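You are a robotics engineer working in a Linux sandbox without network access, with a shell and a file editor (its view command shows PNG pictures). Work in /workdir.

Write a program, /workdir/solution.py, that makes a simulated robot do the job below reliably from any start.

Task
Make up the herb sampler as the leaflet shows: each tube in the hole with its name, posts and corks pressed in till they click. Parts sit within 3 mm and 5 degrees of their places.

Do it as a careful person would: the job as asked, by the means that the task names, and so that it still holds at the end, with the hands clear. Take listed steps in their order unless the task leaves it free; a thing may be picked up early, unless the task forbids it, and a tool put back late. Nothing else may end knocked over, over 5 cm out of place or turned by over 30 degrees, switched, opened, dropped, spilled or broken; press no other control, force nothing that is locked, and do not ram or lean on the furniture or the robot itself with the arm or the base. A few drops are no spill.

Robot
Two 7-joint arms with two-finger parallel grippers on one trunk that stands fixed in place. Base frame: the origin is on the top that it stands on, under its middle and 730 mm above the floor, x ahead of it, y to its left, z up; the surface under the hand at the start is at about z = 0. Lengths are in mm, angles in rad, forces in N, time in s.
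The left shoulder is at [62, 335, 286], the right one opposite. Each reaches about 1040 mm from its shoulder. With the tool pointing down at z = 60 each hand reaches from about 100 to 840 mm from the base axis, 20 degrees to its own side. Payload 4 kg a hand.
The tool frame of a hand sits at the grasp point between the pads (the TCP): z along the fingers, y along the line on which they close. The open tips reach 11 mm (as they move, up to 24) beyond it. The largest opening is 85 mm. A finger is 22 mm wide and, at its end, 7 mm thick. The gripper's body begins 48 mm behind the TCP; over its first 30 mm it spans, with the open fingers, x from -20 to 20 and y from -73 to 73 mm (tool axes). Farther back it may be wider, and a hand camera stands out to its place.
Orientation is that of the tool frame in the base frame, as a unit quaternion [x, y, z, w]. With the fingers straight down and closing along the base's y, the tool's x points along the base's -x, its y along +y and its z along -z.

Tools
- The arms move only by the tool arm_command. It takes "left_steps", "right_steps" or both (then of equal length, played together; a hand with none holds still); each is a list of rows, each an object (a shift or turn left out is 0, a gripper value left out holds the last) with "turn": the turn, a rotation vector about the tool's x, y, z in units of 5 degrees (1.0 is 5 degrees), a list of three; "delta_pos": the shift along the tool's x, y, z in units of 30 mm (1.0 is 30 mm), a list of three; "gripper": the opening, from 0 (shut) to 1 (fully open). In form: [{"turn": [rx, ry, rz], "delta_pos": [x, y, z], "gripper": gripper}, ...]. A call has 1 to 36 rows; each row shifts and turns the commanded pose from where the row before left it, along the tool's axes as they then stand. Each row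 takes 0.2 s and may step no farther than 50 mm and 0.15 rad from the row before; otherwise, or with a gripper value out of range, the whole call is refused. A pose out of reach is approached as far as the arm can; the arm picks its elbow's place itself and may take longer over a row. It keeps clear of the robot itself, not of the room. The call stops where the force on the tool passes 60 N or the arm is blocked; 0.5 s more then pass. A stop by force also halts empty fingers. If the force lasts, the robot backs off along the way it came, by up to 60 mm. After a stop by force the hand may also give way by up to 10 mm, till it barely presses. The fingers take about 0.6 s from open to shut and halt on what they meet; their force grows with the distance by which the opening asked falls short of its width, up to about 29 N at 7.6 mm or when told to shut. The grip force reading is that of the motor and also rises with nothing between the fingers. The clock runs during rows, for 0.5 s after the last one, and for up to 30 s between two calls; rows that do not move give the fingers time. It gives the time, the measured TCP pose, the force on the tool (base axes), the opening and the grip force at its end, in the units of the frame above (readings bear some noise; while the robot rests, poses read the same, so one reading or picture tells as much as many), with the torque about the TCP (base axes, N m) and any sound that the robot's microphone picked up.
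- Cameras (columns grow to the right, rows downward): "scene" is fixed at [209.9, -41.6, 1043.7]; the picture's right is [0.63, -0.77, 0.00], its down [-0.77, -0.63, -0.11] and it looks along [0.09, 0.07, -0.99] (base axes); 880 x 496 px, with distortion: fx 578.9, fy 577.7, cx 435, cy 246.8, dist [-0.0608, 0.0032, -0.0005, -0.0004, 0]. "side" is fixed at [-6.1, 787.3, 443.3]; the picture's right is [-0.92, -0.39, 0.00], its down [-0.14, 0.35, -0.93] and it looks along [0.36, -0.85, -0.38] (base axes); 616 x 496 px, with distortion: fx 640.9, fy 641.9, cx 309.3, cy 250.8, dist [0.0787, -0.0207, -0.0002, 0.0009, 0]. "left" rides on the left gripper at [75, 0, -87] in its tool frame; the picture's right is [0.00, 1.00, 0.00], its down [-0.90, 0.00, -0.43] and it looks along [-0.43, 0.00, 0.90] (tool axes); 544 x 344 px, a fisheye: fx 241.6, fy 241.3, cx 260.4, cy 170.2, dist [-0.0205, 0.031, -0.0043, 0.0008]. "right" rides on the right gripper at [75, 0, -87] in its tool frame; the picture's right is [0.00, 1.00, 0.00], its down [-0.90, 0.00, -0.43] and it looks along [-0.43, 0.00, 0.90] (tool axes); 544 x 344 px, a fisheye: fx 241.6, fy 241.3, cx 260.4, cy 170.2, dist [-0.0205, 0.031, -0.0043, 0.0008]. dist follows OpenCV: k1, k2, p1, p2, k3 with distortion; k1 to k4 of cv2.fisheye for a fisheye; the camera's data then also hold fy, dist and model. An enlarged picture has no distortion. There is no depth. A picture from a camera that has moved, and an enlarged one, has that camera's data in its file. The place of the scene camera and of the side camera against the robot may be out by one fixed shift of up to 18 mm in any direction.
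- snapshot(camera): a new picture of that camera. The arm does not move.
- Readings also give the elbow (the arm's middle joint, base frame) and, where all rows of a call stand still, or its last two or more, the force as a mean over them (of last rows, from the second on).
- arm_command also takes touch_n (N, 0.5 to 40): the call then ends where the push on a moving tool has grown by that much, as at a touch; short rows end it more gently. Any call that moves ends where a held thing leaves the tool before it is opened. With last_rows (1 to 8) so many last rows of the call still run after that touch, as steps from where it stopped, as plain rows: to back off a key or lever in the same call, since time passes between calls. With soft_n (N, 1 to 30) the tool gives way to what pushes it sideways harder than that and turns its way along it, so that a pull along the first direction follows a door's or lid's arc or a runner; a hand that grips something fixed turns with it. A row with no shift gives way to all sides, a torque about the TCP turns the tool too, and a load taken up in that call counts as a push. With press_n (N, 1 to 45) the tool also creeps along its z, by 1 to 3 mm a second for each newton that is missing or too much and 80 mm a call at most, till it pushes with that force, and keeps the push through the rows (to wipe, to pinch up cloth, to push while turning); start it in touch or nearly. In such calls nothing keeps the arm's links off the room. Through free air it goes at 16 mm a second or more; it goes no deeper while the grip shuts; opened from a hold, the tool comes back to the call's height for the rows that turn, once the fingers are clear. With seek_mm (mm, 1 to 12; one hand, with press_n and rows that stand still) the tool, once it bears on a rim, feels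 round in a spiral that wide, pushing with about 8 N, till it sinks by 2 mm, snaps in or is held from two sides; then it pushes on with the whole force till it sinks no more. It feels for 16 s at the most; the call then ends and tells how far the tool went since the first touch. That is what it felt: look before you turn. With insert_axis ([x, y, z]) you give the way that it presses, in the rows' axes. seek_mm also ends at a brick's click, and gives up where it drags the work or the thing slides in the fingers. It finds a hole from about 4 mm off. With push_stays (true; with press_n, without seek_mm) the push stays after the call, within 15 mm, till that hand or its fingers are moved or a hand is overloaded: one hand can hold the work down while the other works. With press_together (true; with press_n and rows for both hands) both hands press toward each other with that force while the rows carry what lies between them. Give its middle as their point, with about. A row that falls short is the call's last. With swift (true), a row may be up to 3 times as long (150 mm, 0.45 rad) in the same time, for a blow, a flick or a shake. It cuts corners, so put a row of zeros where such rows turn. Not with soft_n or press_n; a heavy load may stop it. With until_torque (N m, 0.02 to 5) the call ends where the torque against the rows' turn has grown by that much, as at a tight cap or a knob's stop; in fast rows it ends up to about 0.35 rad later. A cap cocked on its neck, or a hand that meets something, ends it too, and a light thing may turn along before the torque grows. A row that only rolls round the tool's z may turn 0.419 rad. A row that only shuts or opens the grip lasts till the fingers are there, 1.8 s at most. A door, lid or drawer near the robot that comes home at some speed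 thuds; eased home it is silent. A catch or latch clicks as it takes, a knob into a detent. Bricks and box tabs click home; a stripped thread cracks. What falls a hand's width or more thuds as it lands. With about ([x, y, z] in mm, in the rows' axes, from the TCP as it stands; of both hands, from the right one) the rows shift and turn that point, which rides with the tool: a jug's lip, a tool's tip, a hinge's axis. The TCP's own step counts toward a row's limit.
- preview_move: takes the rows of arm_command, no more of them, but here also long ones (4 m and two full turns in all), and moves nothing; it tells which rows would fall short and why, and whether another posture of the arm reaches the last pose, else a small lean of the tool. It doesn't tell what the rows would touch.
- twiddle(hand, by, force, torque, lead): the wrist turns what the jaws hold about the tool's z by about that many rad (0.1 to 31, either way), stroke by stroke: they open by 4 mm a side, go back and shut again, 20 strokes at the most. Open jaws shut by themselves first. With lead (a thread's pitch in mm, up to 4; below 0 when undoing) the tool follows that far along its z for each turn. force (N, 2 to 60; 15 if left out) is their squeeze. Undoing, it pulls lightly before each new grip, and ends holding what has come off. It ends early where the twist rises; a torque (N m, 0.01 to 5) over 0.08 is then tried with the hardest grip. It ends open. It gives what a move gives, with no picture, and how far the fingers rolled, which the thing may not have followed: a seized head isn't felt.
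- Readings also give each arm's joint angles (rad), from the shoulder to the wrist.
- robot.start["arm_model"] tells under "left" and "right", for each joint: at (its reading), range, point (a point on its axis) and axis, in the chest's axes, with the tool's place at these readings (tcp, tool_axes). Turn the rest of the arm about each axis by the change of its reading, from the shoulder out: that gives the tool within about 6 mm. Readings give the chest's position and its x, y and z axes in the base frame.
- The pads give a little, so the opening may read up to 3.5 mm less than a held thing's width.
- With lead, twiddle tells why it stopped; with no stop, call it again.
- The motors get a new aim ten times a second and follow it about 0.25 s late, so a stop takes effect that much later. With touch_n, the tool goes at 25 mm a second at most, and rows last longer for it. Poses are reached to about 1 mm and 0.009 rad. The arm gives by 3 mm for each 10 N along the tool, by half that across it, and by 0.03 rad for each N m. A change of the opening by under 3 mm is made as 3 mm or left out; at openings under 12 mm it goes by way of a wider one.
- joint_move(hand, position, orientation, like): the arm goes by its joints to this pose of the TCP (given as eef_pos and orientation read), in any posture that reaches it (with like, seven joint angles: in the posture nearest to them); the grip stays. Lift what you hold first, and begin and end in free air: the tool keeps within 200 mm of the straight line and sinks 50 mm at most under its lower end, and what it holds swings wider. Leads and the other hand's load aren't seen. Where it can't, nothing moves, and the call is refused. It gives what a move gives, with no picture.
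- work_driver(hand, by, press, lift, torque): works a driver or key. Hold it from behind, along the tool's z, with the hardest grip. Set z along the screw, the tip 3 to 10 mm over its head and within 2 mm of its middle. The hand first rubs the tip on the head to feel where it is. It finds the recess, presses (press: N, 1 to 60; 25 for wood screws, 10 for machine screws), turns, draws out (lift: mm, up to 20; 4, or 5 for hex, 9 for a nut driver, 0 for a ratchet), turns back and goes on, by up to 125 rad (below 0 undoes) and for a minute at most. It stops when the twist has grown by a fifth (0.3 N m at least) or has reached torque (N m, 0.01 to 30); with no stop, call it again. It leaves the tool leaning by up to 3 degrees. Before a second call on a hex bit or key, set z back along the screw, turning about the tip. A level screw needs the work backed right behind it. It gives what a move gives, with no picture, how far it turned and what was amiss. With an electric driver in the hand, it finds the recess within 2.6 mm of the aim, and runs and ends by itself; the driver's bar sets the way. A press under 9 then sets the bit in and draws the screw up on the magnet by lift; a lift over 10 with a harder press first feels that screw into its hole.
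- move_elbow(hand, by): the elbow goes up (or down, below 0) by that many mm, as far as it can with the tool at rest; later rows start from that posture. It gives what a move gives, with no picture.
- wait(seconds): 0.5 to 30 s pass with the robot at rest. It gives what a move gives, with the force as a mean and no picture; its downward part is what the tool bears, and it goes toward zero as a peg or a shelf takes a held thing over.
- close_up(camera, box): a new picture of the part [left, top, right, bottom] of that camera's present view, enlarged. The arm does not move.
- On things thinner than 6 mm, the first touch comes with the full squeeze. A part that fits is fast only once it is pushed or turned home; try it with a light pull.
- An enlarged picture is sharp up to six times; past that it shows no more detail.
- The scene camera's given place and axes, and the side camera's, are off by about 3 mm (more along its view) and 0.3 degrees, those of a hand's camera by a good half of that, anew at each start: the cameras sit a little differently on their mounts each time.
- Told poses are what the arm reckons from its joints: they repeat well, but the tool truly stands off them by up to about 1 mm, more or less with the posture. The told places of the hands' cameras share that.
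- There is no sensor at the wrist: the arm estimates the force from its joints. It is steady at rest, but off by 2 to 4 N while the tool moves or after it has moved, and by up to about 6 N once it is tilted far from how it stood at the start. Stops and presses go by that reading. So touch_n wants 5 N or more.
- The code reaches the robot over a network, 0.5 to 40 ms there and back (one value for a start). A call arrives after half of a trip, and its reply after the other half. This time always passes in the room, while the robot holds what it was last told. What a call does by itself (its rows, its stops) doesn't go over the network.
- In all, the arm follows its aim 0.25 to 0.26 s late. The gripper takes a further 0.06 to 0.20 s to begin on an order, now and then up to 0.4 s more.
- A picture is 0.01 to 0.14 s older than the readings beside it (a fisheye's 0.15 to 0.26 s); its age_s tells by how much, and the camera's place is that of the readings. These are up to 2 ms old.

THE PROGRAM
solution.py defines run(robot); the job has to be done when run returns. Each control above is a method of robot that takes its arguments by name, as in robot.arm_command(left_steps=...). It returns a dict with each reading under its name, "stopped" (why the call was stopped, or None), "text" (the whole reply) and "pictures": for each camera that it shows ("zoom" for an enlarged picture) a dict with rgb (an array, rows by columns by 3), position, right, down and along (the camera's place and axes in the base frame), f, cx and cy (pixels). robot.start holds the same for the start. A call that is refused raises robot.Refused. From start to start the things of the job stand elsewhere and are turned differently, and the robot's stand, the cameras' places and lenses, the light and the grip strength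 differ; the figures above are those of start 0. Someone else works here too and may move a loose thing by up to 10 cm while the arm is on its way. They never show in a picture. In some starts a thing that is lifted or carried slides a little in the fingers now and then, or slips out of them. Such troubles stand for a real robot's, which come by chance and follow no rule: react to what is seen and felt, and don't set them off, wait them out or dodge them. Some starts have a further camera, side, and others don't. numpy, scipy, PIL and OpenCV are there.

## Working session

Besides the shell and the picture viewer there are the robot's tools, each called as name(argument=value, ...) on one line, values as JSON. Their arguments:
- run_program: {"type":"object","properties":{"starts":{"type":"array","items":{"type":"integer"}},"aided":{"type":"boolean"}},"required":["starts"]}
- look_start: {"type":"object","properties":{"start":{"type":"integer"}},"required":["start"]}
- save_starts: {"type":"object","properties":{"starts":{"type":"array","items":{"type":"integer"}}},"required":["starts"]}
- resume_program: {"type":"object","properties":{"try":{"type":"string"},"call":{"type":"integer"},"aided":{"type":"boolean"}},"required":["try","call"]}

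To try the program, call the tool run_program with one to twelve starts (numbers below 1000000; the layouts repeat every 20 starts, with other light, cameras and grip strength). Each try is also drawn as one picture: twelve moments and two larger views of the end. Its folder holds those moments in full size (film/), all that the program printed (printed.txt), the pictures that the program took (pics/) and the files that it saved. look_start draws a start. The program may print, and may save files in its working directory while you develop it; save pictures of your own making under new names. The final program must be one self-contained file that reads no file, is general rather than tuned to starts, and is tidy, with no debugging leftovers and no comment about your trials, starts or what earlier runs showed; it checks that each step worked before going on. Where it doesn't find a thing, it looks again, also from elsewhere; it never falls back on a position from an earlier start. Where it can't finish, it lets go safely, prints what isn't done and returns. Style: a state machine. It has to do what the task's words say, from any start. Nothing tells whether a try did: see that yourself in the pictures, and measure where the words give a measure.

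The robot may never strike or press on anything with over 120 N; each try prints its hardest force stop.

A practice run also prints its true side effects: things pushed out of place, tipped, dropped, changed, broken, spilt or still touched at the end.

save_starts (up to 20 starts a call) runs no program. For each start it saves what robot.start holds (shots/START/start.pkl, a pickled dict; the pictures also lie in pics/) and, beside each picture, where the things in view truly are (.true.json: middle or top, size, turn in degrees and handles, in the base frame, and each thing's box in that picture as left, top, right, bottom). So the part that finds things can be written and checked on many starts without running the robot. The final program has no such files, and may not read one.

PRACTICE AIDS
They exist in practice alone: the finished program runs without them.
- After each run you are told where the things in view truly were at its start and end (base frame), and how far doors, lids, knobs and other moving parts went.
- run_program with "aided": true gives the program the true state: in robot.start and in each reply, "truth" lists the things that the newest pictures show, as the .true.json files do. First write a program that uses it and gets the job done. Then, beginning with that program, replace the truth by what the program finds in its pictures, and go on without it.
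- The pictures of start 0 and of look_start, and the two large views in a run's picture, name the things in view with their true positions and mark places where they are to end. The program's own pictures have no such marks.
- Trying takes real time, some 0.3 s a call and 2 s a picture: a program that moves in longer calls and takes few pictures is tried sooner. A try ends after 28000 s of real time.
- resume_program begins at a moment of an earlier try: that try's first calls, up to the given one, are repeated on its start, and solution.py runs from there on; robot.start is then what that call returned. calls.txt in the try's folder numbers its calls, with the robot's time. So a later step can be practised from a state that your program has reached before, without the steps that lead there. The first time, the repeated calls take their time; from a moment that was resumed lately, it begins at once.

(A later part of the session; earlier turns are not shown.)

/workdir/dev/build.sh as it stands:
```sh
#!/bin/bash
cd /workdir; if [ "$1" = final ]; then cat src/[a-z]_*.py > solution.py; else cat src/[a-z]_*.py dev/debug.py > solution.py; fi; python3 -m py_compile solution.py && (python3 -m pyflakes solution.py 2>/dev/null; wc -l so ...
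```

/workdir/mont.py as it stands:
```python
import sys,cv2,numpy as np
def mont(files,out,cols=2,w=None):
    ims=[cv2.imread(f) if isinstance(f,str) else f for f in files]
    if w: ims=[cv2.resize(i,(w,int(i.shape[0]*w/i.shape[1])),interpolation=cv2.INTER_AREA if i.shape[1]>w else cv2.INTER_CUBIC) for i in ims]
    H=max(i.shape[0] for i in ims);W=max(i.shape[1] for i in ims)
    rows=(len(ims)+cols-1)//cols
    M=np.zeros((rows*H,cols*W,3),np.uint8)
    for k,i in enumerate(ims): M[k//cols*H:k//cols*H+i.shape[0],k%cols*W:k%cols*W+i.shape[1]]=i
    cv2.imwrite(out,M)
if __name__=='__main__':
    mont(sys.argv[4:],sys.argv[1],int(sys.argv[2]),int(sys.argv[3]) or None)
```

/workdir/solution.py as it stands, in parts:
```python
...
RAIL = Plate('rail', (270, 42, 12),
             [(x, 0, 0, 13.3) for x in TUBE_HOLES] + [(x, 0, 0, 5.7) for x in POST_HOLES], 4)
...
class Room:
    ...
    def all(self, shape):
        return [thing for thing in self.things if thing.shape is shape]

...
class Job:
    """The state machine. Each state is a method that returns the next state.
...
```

run_program(starts=[1100,1101,1102,1103,1104,1105,1106,1107,1108,1110])

```text
start 1100: the program ran to its end; ended at 905 s after 745 calls; force stops 0; side effects: none; picture: runs/064_start1100/film.png
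truly, at the start (base frame, mm): rack rail middle [408.0, 72.0, 16.0], turned -101.0 degrees; mint tube middle [330.0, 240.0, 68.0], turned -120.0 degrees; camomile tube middle [260.0, 360.0, 68.0], turned -105.0 degrees; hibiscus tube middle [330.0, 300.0, 68.0], turned -90.0 degrees; lavender tube middle [260.0, 300.0, 68.0], turned -75.0 degrees; marigold tube middle [260.0, 240.0, 68.0], turned -60.0 degrees; rack post middle [371.0, -151.0, 19.0], turned -162.0 degrees; rack post middle [250.0, -142.0, 19.0], turned 113.0 degrees; cork stopper middle [404.0, -318.0, 23.0], turned -164.0 degrees; cork stopper middle [354.0, -204.0, 23.0], turned 152.0 degrees; cork stopper middle [374.0, -267.0, 23.0], turned -65.0 degrees; cork stopper middle [326.0, -136.0, 23.0], turned -109.0 degrees; cork stopper middle [519.0, -254.0, 14.0], turned 124.0 degrees; herb sampler leaflet middle [588.0, 105.0, 133.0], turned -96.0 degrees; sampler board middle [330.0, 40.0, 19.0], turned -90.0 degrees; rack base middle [270.0, 40.0, 21.0], turned -90.0 degrees
truly, at the end (base frame, mm): rack rail middle [272.0, 40.0, 86.0], turned -90.0 degrees; mint tube middle [271.0, 125.0, 78.0], turned -150.0 degrees; camomile tube middle [271.0, 82.0, 78.0], turned 147.0 degrees; hibiscus tube middle [271.0, 40.0, 78.0], turned -135.0 degrees; lavender tube middle [271.0, -1.0, 78.0], turned -150.0 degrees; marigold tube middle [272.0, -44.0, 78.0], turned 11.0 degrees; rack post middle [272.0, -78.0, 56.0], turned -17.0 degrees; rack post middle [271.0, 158.0, 56.0], turned -49.0 degrees; cork stopper middle [271.0, -1.0, 136.0], turned -162.0 degrees; cork stopper middle [271.0, 40.0, 136.0], turned 48.0 degrees; cork stopper middle [272.0, -44.0, 136.0], turned -5.0 degrees; cork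 stopper middle [271.0, 82.0, 136.0], turned -176.0 degrees; cork stopper middle [271.0, 125.0, 136.0], turned 80.0 degrees
approach: the cork is not where it was

start 1101: the program ran to its end; ended at 796 s after 644 calls; force stops 0; side effects: none; picture: runs/064_start1101/film.png
truly, at the start (base frame, mm): rack rail middle [390.0, -10.0, 16.0], turned -90.0 degrees; mint tube middle [330.0, 190.0, 68.0], turned -120.0 degrees; camomile tube middle [260.0, 310.0, 68.0], turned -105.0 degrees; hibiscus tube middle [330.0, 250.0, 68.0], turned -90.0 degrees; lavender tube middle [260.0, 250.0, 68.0], turned -75.0 degrees; marigold tube middle [260.0, 190.0, 68.0], turned -60.0 degrees; rack post middle [438.0, -151.0, 19.0], turned 106.0 degrees; rack post middle [315.0, -296.0, 19.0], turned 116.0 degrees; cork stopper middle [370.0, -237.0, 23.0], turned 91.0 degrees; cork stopper middle [362.0, -328.0, 23.0], turned -115.0 degrees; cork stopper middle [433.0, -286.0, 23.0], turned 21.0 degrees; cork stopper middle [320.0, -210.0, 23.0], turned -90.0 degrees; cork stopper middle [461.0, -345.0, 13.0], turned 89.0 degrees; herb sampler leaflet middle [615.0, 34.0, 133.0], turned -93.0 degrees; sampler board middle [330.0, -10.0, 19.0], turned -90.0 degrees; rack base middle [270.0, -10.0, 21.0], turned -90.0 degrees
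truly, at the end (base frame, mm): rack rail middle [269.0, -9.0, 86.0], turned -90.0 degrees; mint tube middle [268.0, 75.0, 78.0], turned -149.0 degrees; camomile tube middle [268.0, 32.0, 78.0], turned 165.0 degrees; hibiscus tube middle [268.0, -9.0, 78.0], turned -60.0 degrees; lavender tube middle [269.0, -51.0, 78.0], turned 16.0 degrees; marigold tube middle [269.0, -94.0, 78.0], turned 30.0 degrees; rack post middle [269.0, -128.0, 56.0], turned -27.0 degrees; rack post middle [268.0, 108.0, 56.0], turned -10.0 degrees; cork stopper middle [268.0, 75.0, 136.0], turned 17.0 degrees; cork stopper middle [269.0, -51.0, 136.0], turned -54.0 degrees; cork stopper middle [269.0, -94.0, 136.0], turned 97.0 degrees; cork stopper middle [268.0, -9.0, 136.0], turned -164.0 degrees; cork stopper middle [268.0, 32.0, 136.0], turned 14.0 degrees

start 1102: the program ran to its end; ended at 1064 s after 844 calls; force stops 0; side effects: none; picture: runs/064_start1102/film.png
truly, at the start (base frame, mm): rack rail middle [390.0, 40.0, 16.0], turned -90.0 degrees; mint tube middle [330.0, 240.0, 68.0], turned -120.0 degrees; camomile tube middle [260.0, 360.0, 68.0], turned -105.0 degrees; hibiscus tube middle [330.0, 300.0, 68.0], turned -90.0 degrees; lavender tube middle [260.0, 300.0, 68.0], turned -75.0 degrees; marigold tube middle [260.0, 240.0, 68.0], turned -60.0 degrees; rack post middle [448.0, 1.0, 19.0], turned -144.0 degrees; rack post middle [329.0, -256.0, 19.0], turned 90.0 degrees; cork stopper middle [379.0, -277.0, 23.0], turned 83.0 degrees; cork stopper middle [249.0, -148.0, 23.0], turned -149.0 degrees; cork stopper middle [507.0, -260.0, 13.0], turned 101.0 degrees; cork stopper middle [333.0, -24.0, 23.0], turned -85.0 degrees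; cork stopper middle [348.0, -373.0, 13.0], turned -89.0 degrees; herb sampler leaflet middle [622.0, 66.0, 133.0], turned -88.0 degrees; sampler board middle [330.0, 40.0, 19.0], turned -90.0 degrees; rack base middle [270.0, 40.0, 21.0], turned -90.0 degrees
truly, at the end (base frame, mm): rack rail middle [271.0, 40.0, 86.0], turned -90.0 degrees; mint tube middle [271.0, 124.0, 78.0], turned -150.0 degrees; camomile tube middle [271.0, 83.0, 78.0], turned 151.0 degrees; hibiscus tube middle [270.0, 41.0, 78.0], turned -120.0 degrees; lavender tube middle [270.0, -1.0, 78.0], turned -150.0 degrees; marigold tube middle [270.0, -44.0, 78.0], turned 15.0 degrees; rack post middle [270.0, -78.0, 56.0], turned 108.0 degrees; rack post middle [270.0, 158.0, 56.0], turned -137.0 degrees; cork stopper middle [270.0, -43.0, 136.0], turned 143.0 degrees; cork stopper middle [270.0, 41.0, 136.0], turned 47.0 degrees; cork stopper middle [271.0, 124.0, 136.0], turned -117.0 degrees; cork stopper middle [270.0, -1.0, 136.0], turned -40.0 degrees; cork stopper middle [271.0, 83.0, 136.0], turned -180.0 degrees
grasp: the fingers met something on the way to the rail

start 1103: the program ran to its end; ended at 794 s after 656 calls; force stops 0; side effects: none; picture: runs/064_start1103/film.png
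truly, at the start (base frame, mm): rack rail middle [434.0, 176.0, 16.0], turned -93.0 degrees; mint tube middle [330.0, 290.0, 68.0], turned -120.0 degrees; camomile tube middle [260.0, 410.0, 68.0], turned -105.0 degrees; hibiscus tube middle [330.0, 350.0, 68.0], turned -90.0 degrees; lavender tube middle [260.0, 350.0, 68.0], turned -75.0 degrees; marigold tube middle [260.0, 290.0, 68.0], turned -60.0 degrees; rack post middle [347.0, -64.0, 19.0], turned -127.0 degrees; rack post middle [396.0, -227.0, 19.0], turned -173.0 degrees; cork stopper middle [271.0, -76.0, 23.0], turned 16.0 degrees; cork stopper middle [322.0, -203.0, 23.0], turned -142.0 degrees; cork stopper middle [373.0, -136.0, 23.0], turned 45.0 degrees; cork stopper middle [468.0, 5.0, 14.0], turned 88.0 degrees; cork stopper middle [439.0, -250.0, 23.0], turned 73.0 degrees; herb sampler leaflet middle [608.0, 164.0, 133.0], turned -84.0 degrees; sampler board middle [330.0, 90.0, 19.0], turned -90.0 degrees; rack base middle [270.0, 90.0, 21.0], turned -90.0 degrees
truly, at the end (base frame, mm): rack rail middle [271.0, 90.0, 86.0], turned -90.0 degrees; mint tube middle [271.0, 174.0, 78.0], turned -150.0 degrees; camomile tube middle [271.0, 132.0, 78.0], turned 150.0 degrees; hibiscus tube middle [271.0, 90.0, 78.0], turned -135.0 degrees; lavender tube middle [271.0, 49.0, 78.0], turned -165.0 degrees; marigold tube middle [270.0, 6.0, 78.0], turned -60.0 degrees; rack post middle [270.0, -28.0, 56.0], turned -28.0 degrees; rack post middle [270.0, 208.0, 56.0], turned -80.0 degrees; cork stopper middle [271.0, 132.0, 136.0], turned 46.0 degrees; cork stopper middle [271.0, 49.0, 136.0], turned 128.0 degrees; cork stopper middle [271.0, 90.0, 136.0], turned -106.0 degrees; cork stopper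 middle [271.0, 174.0, 136.0], turned -18.0 degrees; cork stopper middle [270.0, 6.0, 136.0], turned -18.0 degrees; herb sampler leaflet middle [608.0, 164.0, 133.0], turned -84.0 degrees

start 1104: the program ran to its end; ended at 787 s after 645 calls; force stops 0; side effects: none; picture: runs/064_start1104/film.png
truly, at the start (base frame, mm): rack rail middle [390.0, 40.0, 16.0], turned -90.0 degrees; mint tube middle [330.0, 240.0, 68.0], turned -120.0 degrees; camomile tube middle [260.0, 360.0, 68.0], turned -105.0 degrees; hibiscus tube middle [330.0, 300.0, 68.0], turned -90.0 degrees; lavender tube middle [260.0, 300.0, 68.0], turned -75.0 degrees; marigold tube middle [260.0, 240.0, 68.0], turned -60.0 degrees; rack post middle [338.0, -87.0, 19.0], turned -180.0 degrees; rack post middle [377.0, -265.0, 19.0], turned 148.0 degrees; cork stopper middle [282.0, -203.0, 23.0], turned -55.0 degrees; cork stopper middle [340.0, -309.0, 23.0], turned -159.0 degrees; cork stopper middle [396.0, -310.0, 23.0], turned 137.0 degrees; cork stopper middle [335.0, 81.0, 23.0], turned 36.0 degrees; cork stopper middle [377.0, -189.0, 23.0], turned 161.0 degrees; herb sampler leaflet middle [609.0, 106.0, 133.0], turned -85.0 degrees; sampler board middle [330.0, 40.0, 19.0], turned -90.0 degrees; rack base middle [270.0, 40.0, 21.0], turned -90.0 degrees
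truly, at the end (base frame, mm): rack rail middle [271.0, 40.0, 86.0], turned -89.0 degrees; mint tube middle [270.0, 124.0, 78.0], turned -149.0 degrees; camomile tube middle [271.0, 81.0, 78.0], turned 149.0 degrees; hibiscus tube middle [271.0, 39.0, 78.0], turned -120.0 degrees; lavender tube middle [272.0, -3.0, 78.0], turned -150.0 degrees; marigold tube middle [272.0, -45.0, 78.0], turned 15.0 degrees; rack post middle [272.0, -79.0, 56.0], turned 67.0 degrees; rack post middle [270.0, 157.0, 56.0], turned -47.0 degrees; cork stopper middle [271.0, 81.0, 136.0], turned -159.0 degrees; cork stopper middle [271.0, 39.0, 136.0], turned 127.0 degrees; cork stopper middle [272.0, -45.0, 136.0], turned -147.0 degrees; cork stopper middle [272.0, -3.0, 136.0], turned -23.0 degrees; cork stopper middle [270.0, 124.0, 136.0], turned -18.0 degrees
grasp: the fingers met something on the way to the rail

start 1105: the program ran to its end; ended at 869 s after 709 calls; force stops 0; side effects: none; picture: runs/064_start1105/film.png
truly, at the start (base frame, mm): rack rail middle [402.0, 79.0, 16.0], turned -83.0 degrees; mint tube middle [330.0, 240.0, 68.0], turned -120.0 degrees; camomile tube middle [260.0, 360.0, 68.0], turned -105.0 degrees; hibiscus tube middle [330.0, 300.0, 68.0], turned -90.0 degrees; lavender tube middle [260.0, 300.0, 68.0], turned -75.0 degrees; marigold tube middle [260.0, 240.0, 68.0], turned -60.0 degrees; rack post middle [499.0, -194.0, 9.0], turned -50.0 degrees; rack post middle [391.0, -193.0, 19.0], turned 91.0 degrees; cork stopper middle [335.0, -343.0, 14.0], turned 160.0 degrees; cork stopper middle [255.0, -220.0, 23.0], turned -90.0 degrees; cork stopper middle [444.0, -210.0, 23.0], turned 65.0 degrees; cork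 stopper middle [333.0, -148.0, 23.0], turned -143.0 degrees; cork stopper middle [327.0, -261.0, 23.0], turned 46.0 degrees; herb sampler leaflet middle [625.0, 45.0, 133.0], turned -91.0 degrees; sampler board middle [330.0, 40.0, 19.0], turned -90.0 degrees; rack base middle [270.0, 40.0, 21.0], turned -90.0 degrees
truly, at the end (base frame, mm): rack rail middle [271.0, 38.0, 86.0], turned -90.0 degrees; mint tube middle [271.0, 122.0, 78.0], turned -150.0 degrees; camomile tube middle [271.0, 80.0, 78.0], turned 147.0 degrees; hibiscus tube middle [270.0, 38.0, 78.0], turned -120.0 degrees; lavender tube middle [271.0, -3.0, 78.0], turned -150.0 degrees; marigold tube middle [270.0, -46.0, 78.0], turned 16.0 degrees; rack post middle [271.0, 156.0, 56.0], turned -87.0 degrees; rack post middle [270.0, -80.0, 56.0], turned 84.0 degrees; cork stopper middle [271.0, 122.0, 136.0], turned 78.0 degrees; cork stopper middle [271.0, 80.0, 136.0], turned 165.0 degrees; cork stopper middle [270.0, -46.0, 136.0], turned 140.0 degrees; cork stopper middle [270.0, 38.0, 136.0], turned 127.0 degrees; cork stopper middle [271.0, -3.0, 136.0], turned -44.0 degrees

start 1106: the program ran to its end; ended at 883 s after 722 calls; force stops 0; side effects: none; picture: runs/064_start1106/film.png
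truly, at the start (base frame, mm): rack rail middle [417.0, 187.0, 16.0], turned 80.0 degrees; mint tube middle [330.0, 240.0, 68.0], turned -120.0 degrees; camomile tube middle [260.0, 360.0, 68.0], turned -105.0 degrees; hibiscus tube middle [330.0, 300.0, 68.0], turned -90.0 degrees; lavender tube middle [260.0, 300.0, 68.0], turned -75.0 degrees; marigold tube middle [260.0, 240.0, 68.0], turned -60.0 degrees; rack post middle [393.0, -98.0, 19.0], turned -125.0 degrees; rack post middle [272.0, -126.0, 19.0], turned -133.0 degrees; cork stopper middle [408.0, -266.0, 23.0], turned -8.0 degrees; cork stopper middle [393.0, -331.0, 13.0], turned -160.0 degrees; cork stopper middle [286.0, -266.0, 23.0], turned 100.0 degrees; cork stopper middle [436.0, -22.0, 23.0], turned -130.0 degrees; cork stopper middle [280.0, -381.0, 13.0], turned -177.0 degrees; herb sampler leaflet middle [587.0, -30.0, 133.0], turned -90.0 degrees; sampler board middle [330.0, 40.0, 19.0], turned -90.0 degrees; rack base middle [270.0, 40.0, 21.0], turned -90.0 degrees
truly, at the end (base frame, mm): rack rail middle [270.0, 40.0, 86.0], turned 90.0 degrees; mint tube middle [268.0, 125.0, 78.0], turned -134.0 degrees; camomile tube middle [269.0, 83.0, 78.0], turned 151.0 degrees; hibiscus tube middle [270.0, 41.0, 78.0], turned -119.0 degrees; lavender tube middle [270.0, -2.0, 78.0], turned -149.0 degrees; marigold tube middle [270.0, -43.0, 78.0], turned 16.0 degrees; rack post middle [268.0, 158.0, 56.0], turned 42.0 degrees; rack post middle [270.0, -78.0, 56.0], turned -11.0 degrees; cork stopper middle [270.0, 41.0, 136.0], turned -128.0 degrees; cork stopper middle [270.0, -43.0, 136.0], turned -99.0 degrees; cork stopper middle [269.0, 83.0, 136.0], turned 10.0 degrees; cork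 stopper middle [270.0, -2.0, 136.0], turned 172.0 degrees; cork stopper middle [268.0, 125.0, 136.0], turned 109.0 degrees

start 1107: the program ran to its end; ended at 712 s after 601 calls; force stops 0; side effects: none; picture: runs/064_start1107/film.png
truly, at the start (base frame, mm): rack rail middle [366.0, -13.0, 16.0], turned 93.0 degrees; mint tube middle [330.0, 240.0, 68.0], turned -120.0 degrees; camomile tube middle [260.0, 360.0, 68.0], turned -105.0 degrees; hibiscus tube middle [330.0, 300.0, 68.0], turned -90.0 degrees; lavender tube middle [260.0, 300.0, 68.0], turned -75.0 degrees; marigold tube middle [260.0, 240.0, 68.0], turned -60.0 degrees; rack post middle [438.0, -42.0, 19.0], turned -137.0 degrees; rack post middle [429.0, -188.0, 19.0], turned 167.0 degrees; cork stopper middle [254.0, -211.0, 23.0], turned 180.0 degrees; cork stopper middle [403.0, -334.0, 13.0], turned 5.0 degrees; cork stopper middle [260.0, -266.0, 23.0], turned 39.0 degrees; cork stopper middle [449.0, 14.0, 23.0], turned -21.0 degrees; cork stopper middle [292.0, -314.0, 23.0], turned -85.0 degrees; herb sampler leaflet middle [599.0, -55.0, 133.0], turned -86.0 degrees; sampler board middle [330.0, 40.0, 19.0], turned -90.0 degrees; rack base middle [270.0, 40.0, 21.0], turned -90.0 degrees
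truly, at the end (base frame, mm): rack rail middle [271.0, 40.0, 86.0], turned 90.0 degrees; mint tube middle [271.0, 124.0, 78.0], turned -150.0 degrees; camomile tube middle [271.0, 83.0, 78.0], turned 150.0 degrees; hibiscus tube middle [271.0, 40.0, 78.0], turned -136.0 degrees; lavender tube middle [271.0, -1.0, 78.0], turned -150.0 degrees; marigold tube middle [271.0, -43.0, 78.0], turned 15.0 degrees; rack post middle [270.0, 158.0, 56.0], turned -69.0 degrees; rack post middle [270.0, -78.0, 56.0], turned -34.0 degrees; cork stopper middle [271.0, 40.0, 136.0], turned 59.0 degrees; cork stopper middle [271.0, 124.0, 136.0], turned -170.0 degrees; cork stopper middle [271.0, 83.0, 136.0], turned -67.0 degrees; cork stopper middle [271.0, -1.0, 136.0], turned -67.0 degrees; cork stopper middle [271.0, -44.0, 136.0], turned -8.0 degrees
grasp: the fingers did not get hold of the cork

start 1108: the program ran to its end; ended at 901 s after 708 calls; force stops 0; side effects: none; picture: runs/064_start1108/film.png
truly, at the start (base frame, mm): rack rail middle [340.0, 90.0, 16.0], turned -90.0 degrees; mint tube middle [280.0, 290.0, 68.0], turned -120.0 degrees; camomile tube middle [210.0, 410.0, 68.0], turned -105.0 degrees; hibiscus tube middle [280.0, 350.0, 68.0], turned -90.0 degrees; lavender tube middle [210.0, 350.0, 68.0], turned -75.0 degrees; marigold tube middle [210.0, 290.0, 68.0], turned -60.0 degrees; rack post middle [283.0, 30.0, 19.0], turned 153.0 degrees; rack post middle [259.0, -258.0, 19.0], turned -151.0 degrees; cork stopper middle [228.0, -133.0, 23.0], turned 85.0 degrees; cork stopper middle [376.0, -261.0, 23.0], turned -4.0 degrees; cork stopper middle [343.0, -138.0, 23.0], turned -162.0 degrees; cork stopper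 middle [461.0, -111.0, 13.0], turned 19.0 degrees; cork stopper middle [310.0, -218.0, 23.0], turned 157.0 degrees; herb sampler leaflet middle [565.0, 19.0, 133.0], turned -86.0 degrees; sampler board middle [280.0, 90.0, 19.0], turned -90.0 degrees; rack base middle [220.0, 90.0, 21.0], turned -90.0 degrees
truly, at the end (base frame, mm): rack rail middle [220.0, 91.0, 86.0], turned -90.0 degrees; mint tube middle [220.0, 175.0, 78.0], turned -150.0 degrees; camomile tube middle [219.0, 133.0, 78.0], turned 135.0 degrees; hibiscus tube middle [219.0, 91.0, 78.0], turned -150.0 degrees; lavender tube middle [219.0, 49.0, 78.0], turned -166.0 degrees; marigold tube middle [219.0, 7.0, 78.0], turned 45.0 degrees; rack post middle [220.0, -27.0, 56.0], turned -62.0 degrees; rack post middle [219.0, 209.0, 56.0], turned -4.0 degrees; cork stopper middle [219.0, 133.0, 136.0], turned -35.0 degrees; cork stopper middle [219.0, 49.0, 136.0], turned -79.0 degrees; cork stopper middle [219.0, 7.0, 136.0], turned -133.0 degrees; cork stopper middle [220.0, 175.0, 136.0], turned 43.0 degrees; cork stopper middle [219.0, 91.0, 136.0], turned 68.0 degrees

start 1110: the program ran to its end; ended at 637 s after 544 calls; force stops 0; side effects: none; picture: runs/064_start1110/film.png
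truly, at the start (base frame, mm): rack rail middle [390.0, 40.0, 16.0], turned -90.0 degrees; mint tube middle [330.0, 240.0, 68.0], turned -120.0 degrees; camomile tube middle [260.0, 360.0, 68.0], turned -105.0 degrees; hibiscus tube middle [330.0, 300.0, 68.0], turned -90.0 degrees; lavender tube middle [260.0, 300.0, 68.0], turned -75.0 degrees; marigold tube middle [260.0, 240.0, 68.0], turned -60.0 degrees; rack post middle [339.0, 33.0, 19.0], turned -142.0 degrees; rack post middle [310.0, -237.0, 19.0], turned 131.0 degrees; cork stopper middle [310.0, -309.0, 23.0], turned -130.0 degrees; cork stopper middle [265.0, -149.0, 23.0], turned 118.0 degrees; cork stopper middle [255.0, -280.0, 23.0], turned -90.0 degrees; cork stopper middle [335.0, -157.0, 23.0], turned 38.0 degrees; cork stopper middle [402.0, -334.0, 13.0], turned -176.0 degrees; herb sampler leaflet middle [602.0, -8.0, 133.0], turned -89.0 degrees; sampler board middle [330.0, 40.0, 19.0], turned -90.0 degrees; rack base middle [270.0, 40.0, 21.0], turned -90.0 degrees
truly, at the end (base frame, mm): rack rail middle [271.0, 40.0, 86.0], turned -90.0 degrees; mint tube middle [271.0, 124.0, 78.0], turned -151.0 degrees; camomile tube middle [271.0, 82.0, 78.0], turned 149.0 degrees; hibiscus tube middle [271.0, 41.0, 78.0], turned -120.0 degrees; lavender tube middle [270.0, -1.0, 78.0], turned -150.0 degrees; marigold tube middle [270.0, -44.0, 78.0], turned 15.0 degrees; rack post middle [270.0, -78.0, 56.0], turned -33.0 degrees; rack post middle [270.0, 158.0, 56.0], turned -72.0 degrees; cork stopper middle [271.0, 41.0, 136.0], turned 170.0 degrees; cork stopper middle [270.0, -1.0, 136.0], turned 135.0 degrees; cork stopper middle [271.0, 82.0, 136.0], turned -179.0 degrees; cork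 stopper middle [270.0, -44.0, 136.0], turned 69.0 degrees; cork stopper middle [271.0, 124.0, 136.0], turned -29.0 degrees
```

```bash
cd /workdir && for s in 1102 1104; do echo == $s; cat runs/064_start$s/printed.txt | head; wc -l runs/064_start$s/calls.txt; grep -n -i "stop\|touch" runs/064_start$s/calls.txt | cut -c1-220 | sed -n 1,30p; done; ls runs/064_start1102/pics | head -5; ls runs/064_start1102/pics | wc -l
```

```text
== 1102
grasp: the fingers met something on the way to the rail
844 runs/064_start1102/calls.txt
== 1104
grasp: the fingers met something on the way to the rail
645 runs/064_start1104/calls.txt
000_left.json
000_left.png
000_right.json
000_right.png
000_scene.json
258
```

```bash
cd /workdir && sed -n 150,156p runs/064_start1104/calls.txt | cut -c1-300; dev/build.sh; echo "MOST_ROUNDS=9" >> solution.py
```

```text
150 179.9 s arm_command
151 180.9 s wait
152 180.9 s close_up
153 182.2 s wait
154 182.2 s close_up
155 183.2 s arm_command
156 183.9 s arm_command
2158 solution.py
```

run_program(starts=[1102,1104])

```text
start 1102: the program ran to its end; ended at 326 s after 260 calls; force stops 0; side effects: none; picture: runs/065_start1102/film.png
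truly, at the start (base frame, mm): rack rail middle [390.0, 40.0, 16.0], turned -90.0 degrees; mint tube middle [330.0, 240.0, 68.0], turned -120.0 degrees; camomile tube middle [260.0, 360.0, 68.0], turned -105.0 degrees; hibiscus tube middle [330.0, 300.0, 68.0], turned -90.0 degrees; lavender tube middle [260.0, 300.0, 68.0], turned -75.0 degrees; marigold tube middle [260.0, 240.0, 68.0], turned -60.0 degrees; rack post middle [448.0, 1.0, 19.0], turned -144.0 degrees; rack post middle [329.0, -256.0, 19.0], turned 90.0 degrees; cork stopper middle [379.0, -277.0, 23.0], turned 83.0 degrees; cork stopper middle [249.0, -148.0, 23.0], turned -149.0 degrees; cork stopper middle [507.0, -260.0, 13.0], turned 101.0 degrees; cork stopper middle [333.0, -24.0, 23.0], turned -85.0 degrees; cork stopper middle [348.0, -373.0, 13.0], turned -89.0 degrees; herb sampler leaflet middle [622.0, 66.0, 133.0], turned -88.0 degrees; sampler board middle [330.0, 40.0, 19.0], turned -90.0 degrees; rack base middle [270.0, 40.0, 21.0], turned -90.0 degrees
truly, at the end (base frame, mm): rack rail middle [390.0, 40.0, 16.0], turned -90.0 degrees; mint tube middle [330.0, 240.0, 68.0], turned -120.0 degrees; camomile tube middle [260.0, 360.0, 68.0], turned -105.0 degrees; hibiscus tube middle [330.0, 300.0, 68.0], turned -90.0 degrees; lavender tube middle [260.0, 300.0, 68.0], turned -75.0 degrees; marigold tube middle [260.0, 240.0, 68.0], turned -60.0 degrees; rack post middle [269.0, -77.0, 56.0], turned 108.0 degrees; rack post middle [271.0, 159.0, 56.0], turned -49.0 degrees; cork stopper middle [379.0, -277.0, 23.0], turned 83.0 degrees; cork stopper middle [249.0, -148.0, 23.0], turned -149.0 degrees; cork stopper middle [507.0, -260.0, 13.0], turned 101.0 degrees; cork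 stopper middle [333.0, -24.0, 23.0], turned -85.0 degrees; cork stopper middle [348.0, -373.0, 13.0], turned -89.0 degrees
260 Not done: 1 of 2 posts not in place.
260 Not done: 1 of 1 rails not in place.
260 Not done: 5 of 5 tubes not in place.
260 Not done: 5 of 5 corks not in place.

start 1104: the program ran to its end; ended at 314 s after 245 calls; force stops 0; side effects: none; picture: runs/065_start1104/film.png
truly, at the start (base frame, mm): rack rail middle [390.0, 40.0, 16.0], turned -90.0 degrees; mint tube middle [330.0, 240.0, 68.0], turned -120.0 degrees; camomile tube middle [260.0, 360.0, 68.0], turned -105.0 degrees; hibiscus tube middle [330.0, 300.0, 68.0], turned -90.0 degrees; lavender tube middle [260.0, 300.0, 68.0], turned -75.0 degrees; marigold tube middle [260.0, 240.0, 68.0], turned -60.0 degrees; rack post middle [338.0, -87.0, 19.0], turned -180.0 degrees; rack post middle [377.0, -265.0, 19.0], turned 148.0 degrees; cork stopper middle [282.0, -203.0, 23.0], turned -55.0 degrees; cork stopper middle [340.0, -309.0, 23.0], turned -159.0 degrees; cork stopper middle [396.0, -310.0, 23.0], turned 137.0 degrees; cork stopper middle [335.0, 81.0, 23.0], turned 36.0 degrees; cork stopper middle [377.0, -189.0, 23.0], turned 161.0 degrees; herb sampler leaflet middle [609.0, 106.0, 133.0], turned -85.0 degrees; sampler board middle [330.0, 40.0, 19.0], turned -90.0 degrees; rack base middle [270.0, 40.0, 21.0], turned -90.0 degrees
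truly, at the end (base frame, mm): rack rail middle [390.0, 40.0, 16.0], turned -90.0 degrees; mint tube middle [330.0, 240.0, 68.0], turned -120.0 degrees; camomile tube middle [260.0, 360.0, 68.0], turned -105.0 degrees; hibiscus tube middle [330.0, 300.0, 68.0], turned -90.0 degrees; lavender tube middle [260.0, 300.0, 68.0], turned -75.0 degrees; marigold tube middle [260.0, 240.0, 68.0], turned -60.0 degrees; rack post middle [270.0, -78.0, 56.0], turned 109.0 degrees; rack post middle [270.0, 158.0, 56.0], turned -49.0 degrees; cork stopper middle [282.0, -203.0, 23.0], turned -55.0 degrees; cork stopper middle [340.0, -309.0, 23.0], turned -159.0 degrees; cork stopper middle [396.0, -310.0, 23.0], turned 137.0 degrees; cork stopper middle [335.0, 81.0, 23.0], turned 36.0 degrees; cork stopper middle [377.0, -189.0, 23.0], turned 161.0 degrees
245 Not done: 1 of 1 rails not in place.
245 Not done: 5 of 5 tubes not in place.
245 Not done: 5 of 5 corks not in place.
```

```bash
cd /workdir && for s in 1102 1104; do echo == $s; grep -n snapshot runs/064_start$s/calls.txt | tr '\n' ';'; echo; done; n=$(grep snapshot runs/064_start1104/calls.txt | tail -1 | cut -d' ' -f1); sed -n "$((n-18)),$((n+1))p" runs/064_start1104/calls.txt | tr '\n' ';'; ls runs/064_start1104/pics | grep png | tr '\n' ' '
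```

```text
== 1102
8:8 8.5 s snapshot;9:9 12.9 s snapshot;41:41 46.9 s snapshot;66:66 72.1 s snapshot;336:336 439.5 s snapshot;
== 1104
9:9 9.6 s snapshot;10:10 13.6 s snapshot;42:42 47.1 s snapshot;67:67 72.8 s snapshot;261:261 340.1 s snapshot;
243 320.6 s wait;244 320.6 s close_up;245 320.8 s preview_move;246 322.0 s move_elbow;247 325.2 s arm_command;248 326.5 s arm_command;249 327.6 s wait;250 327.6 s close_up;251 328.5 s preview_move;252 329.2 s arm_command;253 330.0 s arm_command;254 332.4 s arm_command;255 333.3 s arm_command;256 334.5 s arm_command;257 335.6 s arm_command;258 335.6 s preview_move;259 337.1 s arm_command;260 340.0 s arm_command;261 340.1 s snapshot;262 340.1 s close_up;000_left.png 000_right.png 000_scene.png 000_side.png 010_scene.png 011_scene.png 012_zoom.png 013_zoom.png 014_zoom.png 015_zoom.png 016_zoom.png 017_zoom.png 018_zoom.png 019_zoom.png 020_zoom.png 021_zoom.png 022_zoom.png 023_zoom.png 024_zoom.png 025_zoom.png 034_zoom.png 040_zoom.png 045_zoom.png 047_left.png 049_zoom.png 063_zoom.png 069_zoom.png 074_zoom.png 076_right.png 078_zoom.png 085_zoom.png 102_zoom.png 104_zoom.png 125_zoom.png 139_zoom.png 155_zoom.png 174_zoom.png 176_zoom.png 205_zoom.png 215_zoom.png 227_zoom.png 240_zoom.png 255_zoom.png 257_zoom.png 276_zoom.png 283_zoom.png 294_scene.png 295_zoom.png 296_zoom.png 297_zoom.png 298_zoom.png 299_zoom.png 300_zoom.png 301_zoom.png 302_zoom.png 303_zoom.png 304_zoom.png 305_zoom.png 306_zoom.png 307_zoom.png 308_zoom.png 314_zoom.png 325_zoom.png 327_zoom.png 339_zoom.png 341_zoom.png 350_zoom.png 361_zoom.png 363_zoom.png 375_zoom.png 387_zoom.png 389_zoom.png 401_zoom.png 414_zoom.png 416_zoom.png 428_zoom.png 440_zoom.png 442_zoom.png 454_zoom.png 466_zoom.png 468_zoom.png 480_zoom.png 482_zoom.png 484_zoom.png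 486_zoom.png 488_zoom.png 490_zoom.png 492_zoom.png 500_zoom.png 514_zoom.png 516_zoom.png 518_zoom.png 536_zoom.png 548_zoom.png 550_zoom.png 552_zoom.png 571_zoom.png 582_zoom.png 584_zoom.png 586_zoom.png 604_zoom.png 615_zoom.png 617_zoom.png 619_zoom.png 639_zoom.png 654_zoom.png 656_zoom.png 658_zoom.png 677_zoom.png 679_zoom.png 681_zoom.png 683_zoom.png 685_zoom.png 687_zoom.png 689_zoom.png 
```

```bash
cd /workdir && python3 mont.py pics/a.png 3 500 runs/064_start1104/pics/{276_zoom,283_zoom,294_scene,325_zoom,327_zoom}.png; dev/build.sh; cat >> solution.py <<'E'
_ch=Job.choose
def choose(s):
    if any(t.done for t in s.room.all(RAIL)): return s.finish
    return _ch(s)
Job.choose=choose
E
```

```text
2158 solution.py
```

View /workdir/pics/a.png

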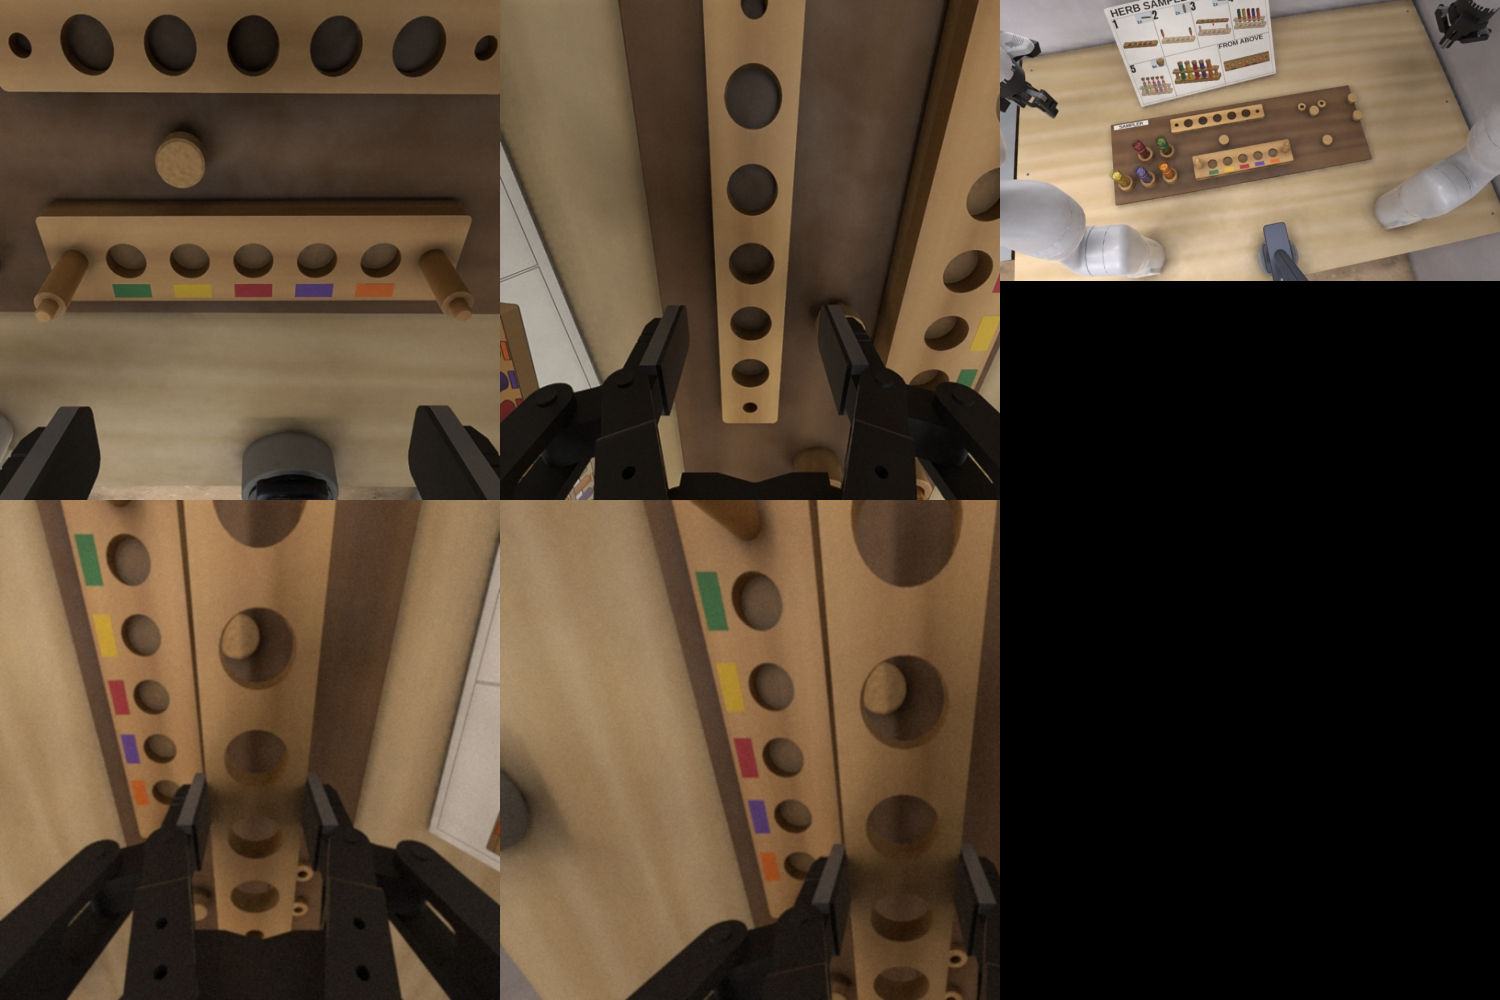

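```bash
cd /workdir && python3 mont.py pics/a.png 2 640 runs/064_start1104/pics/{011_scene,294_scene}.png $(ls runs/064_start1102/pics/*_scene.png | sed -n '3p;$p'); dev/build.sh final; cmp solution.py dev/final_064.py
```

```text
2071 solution.py
```

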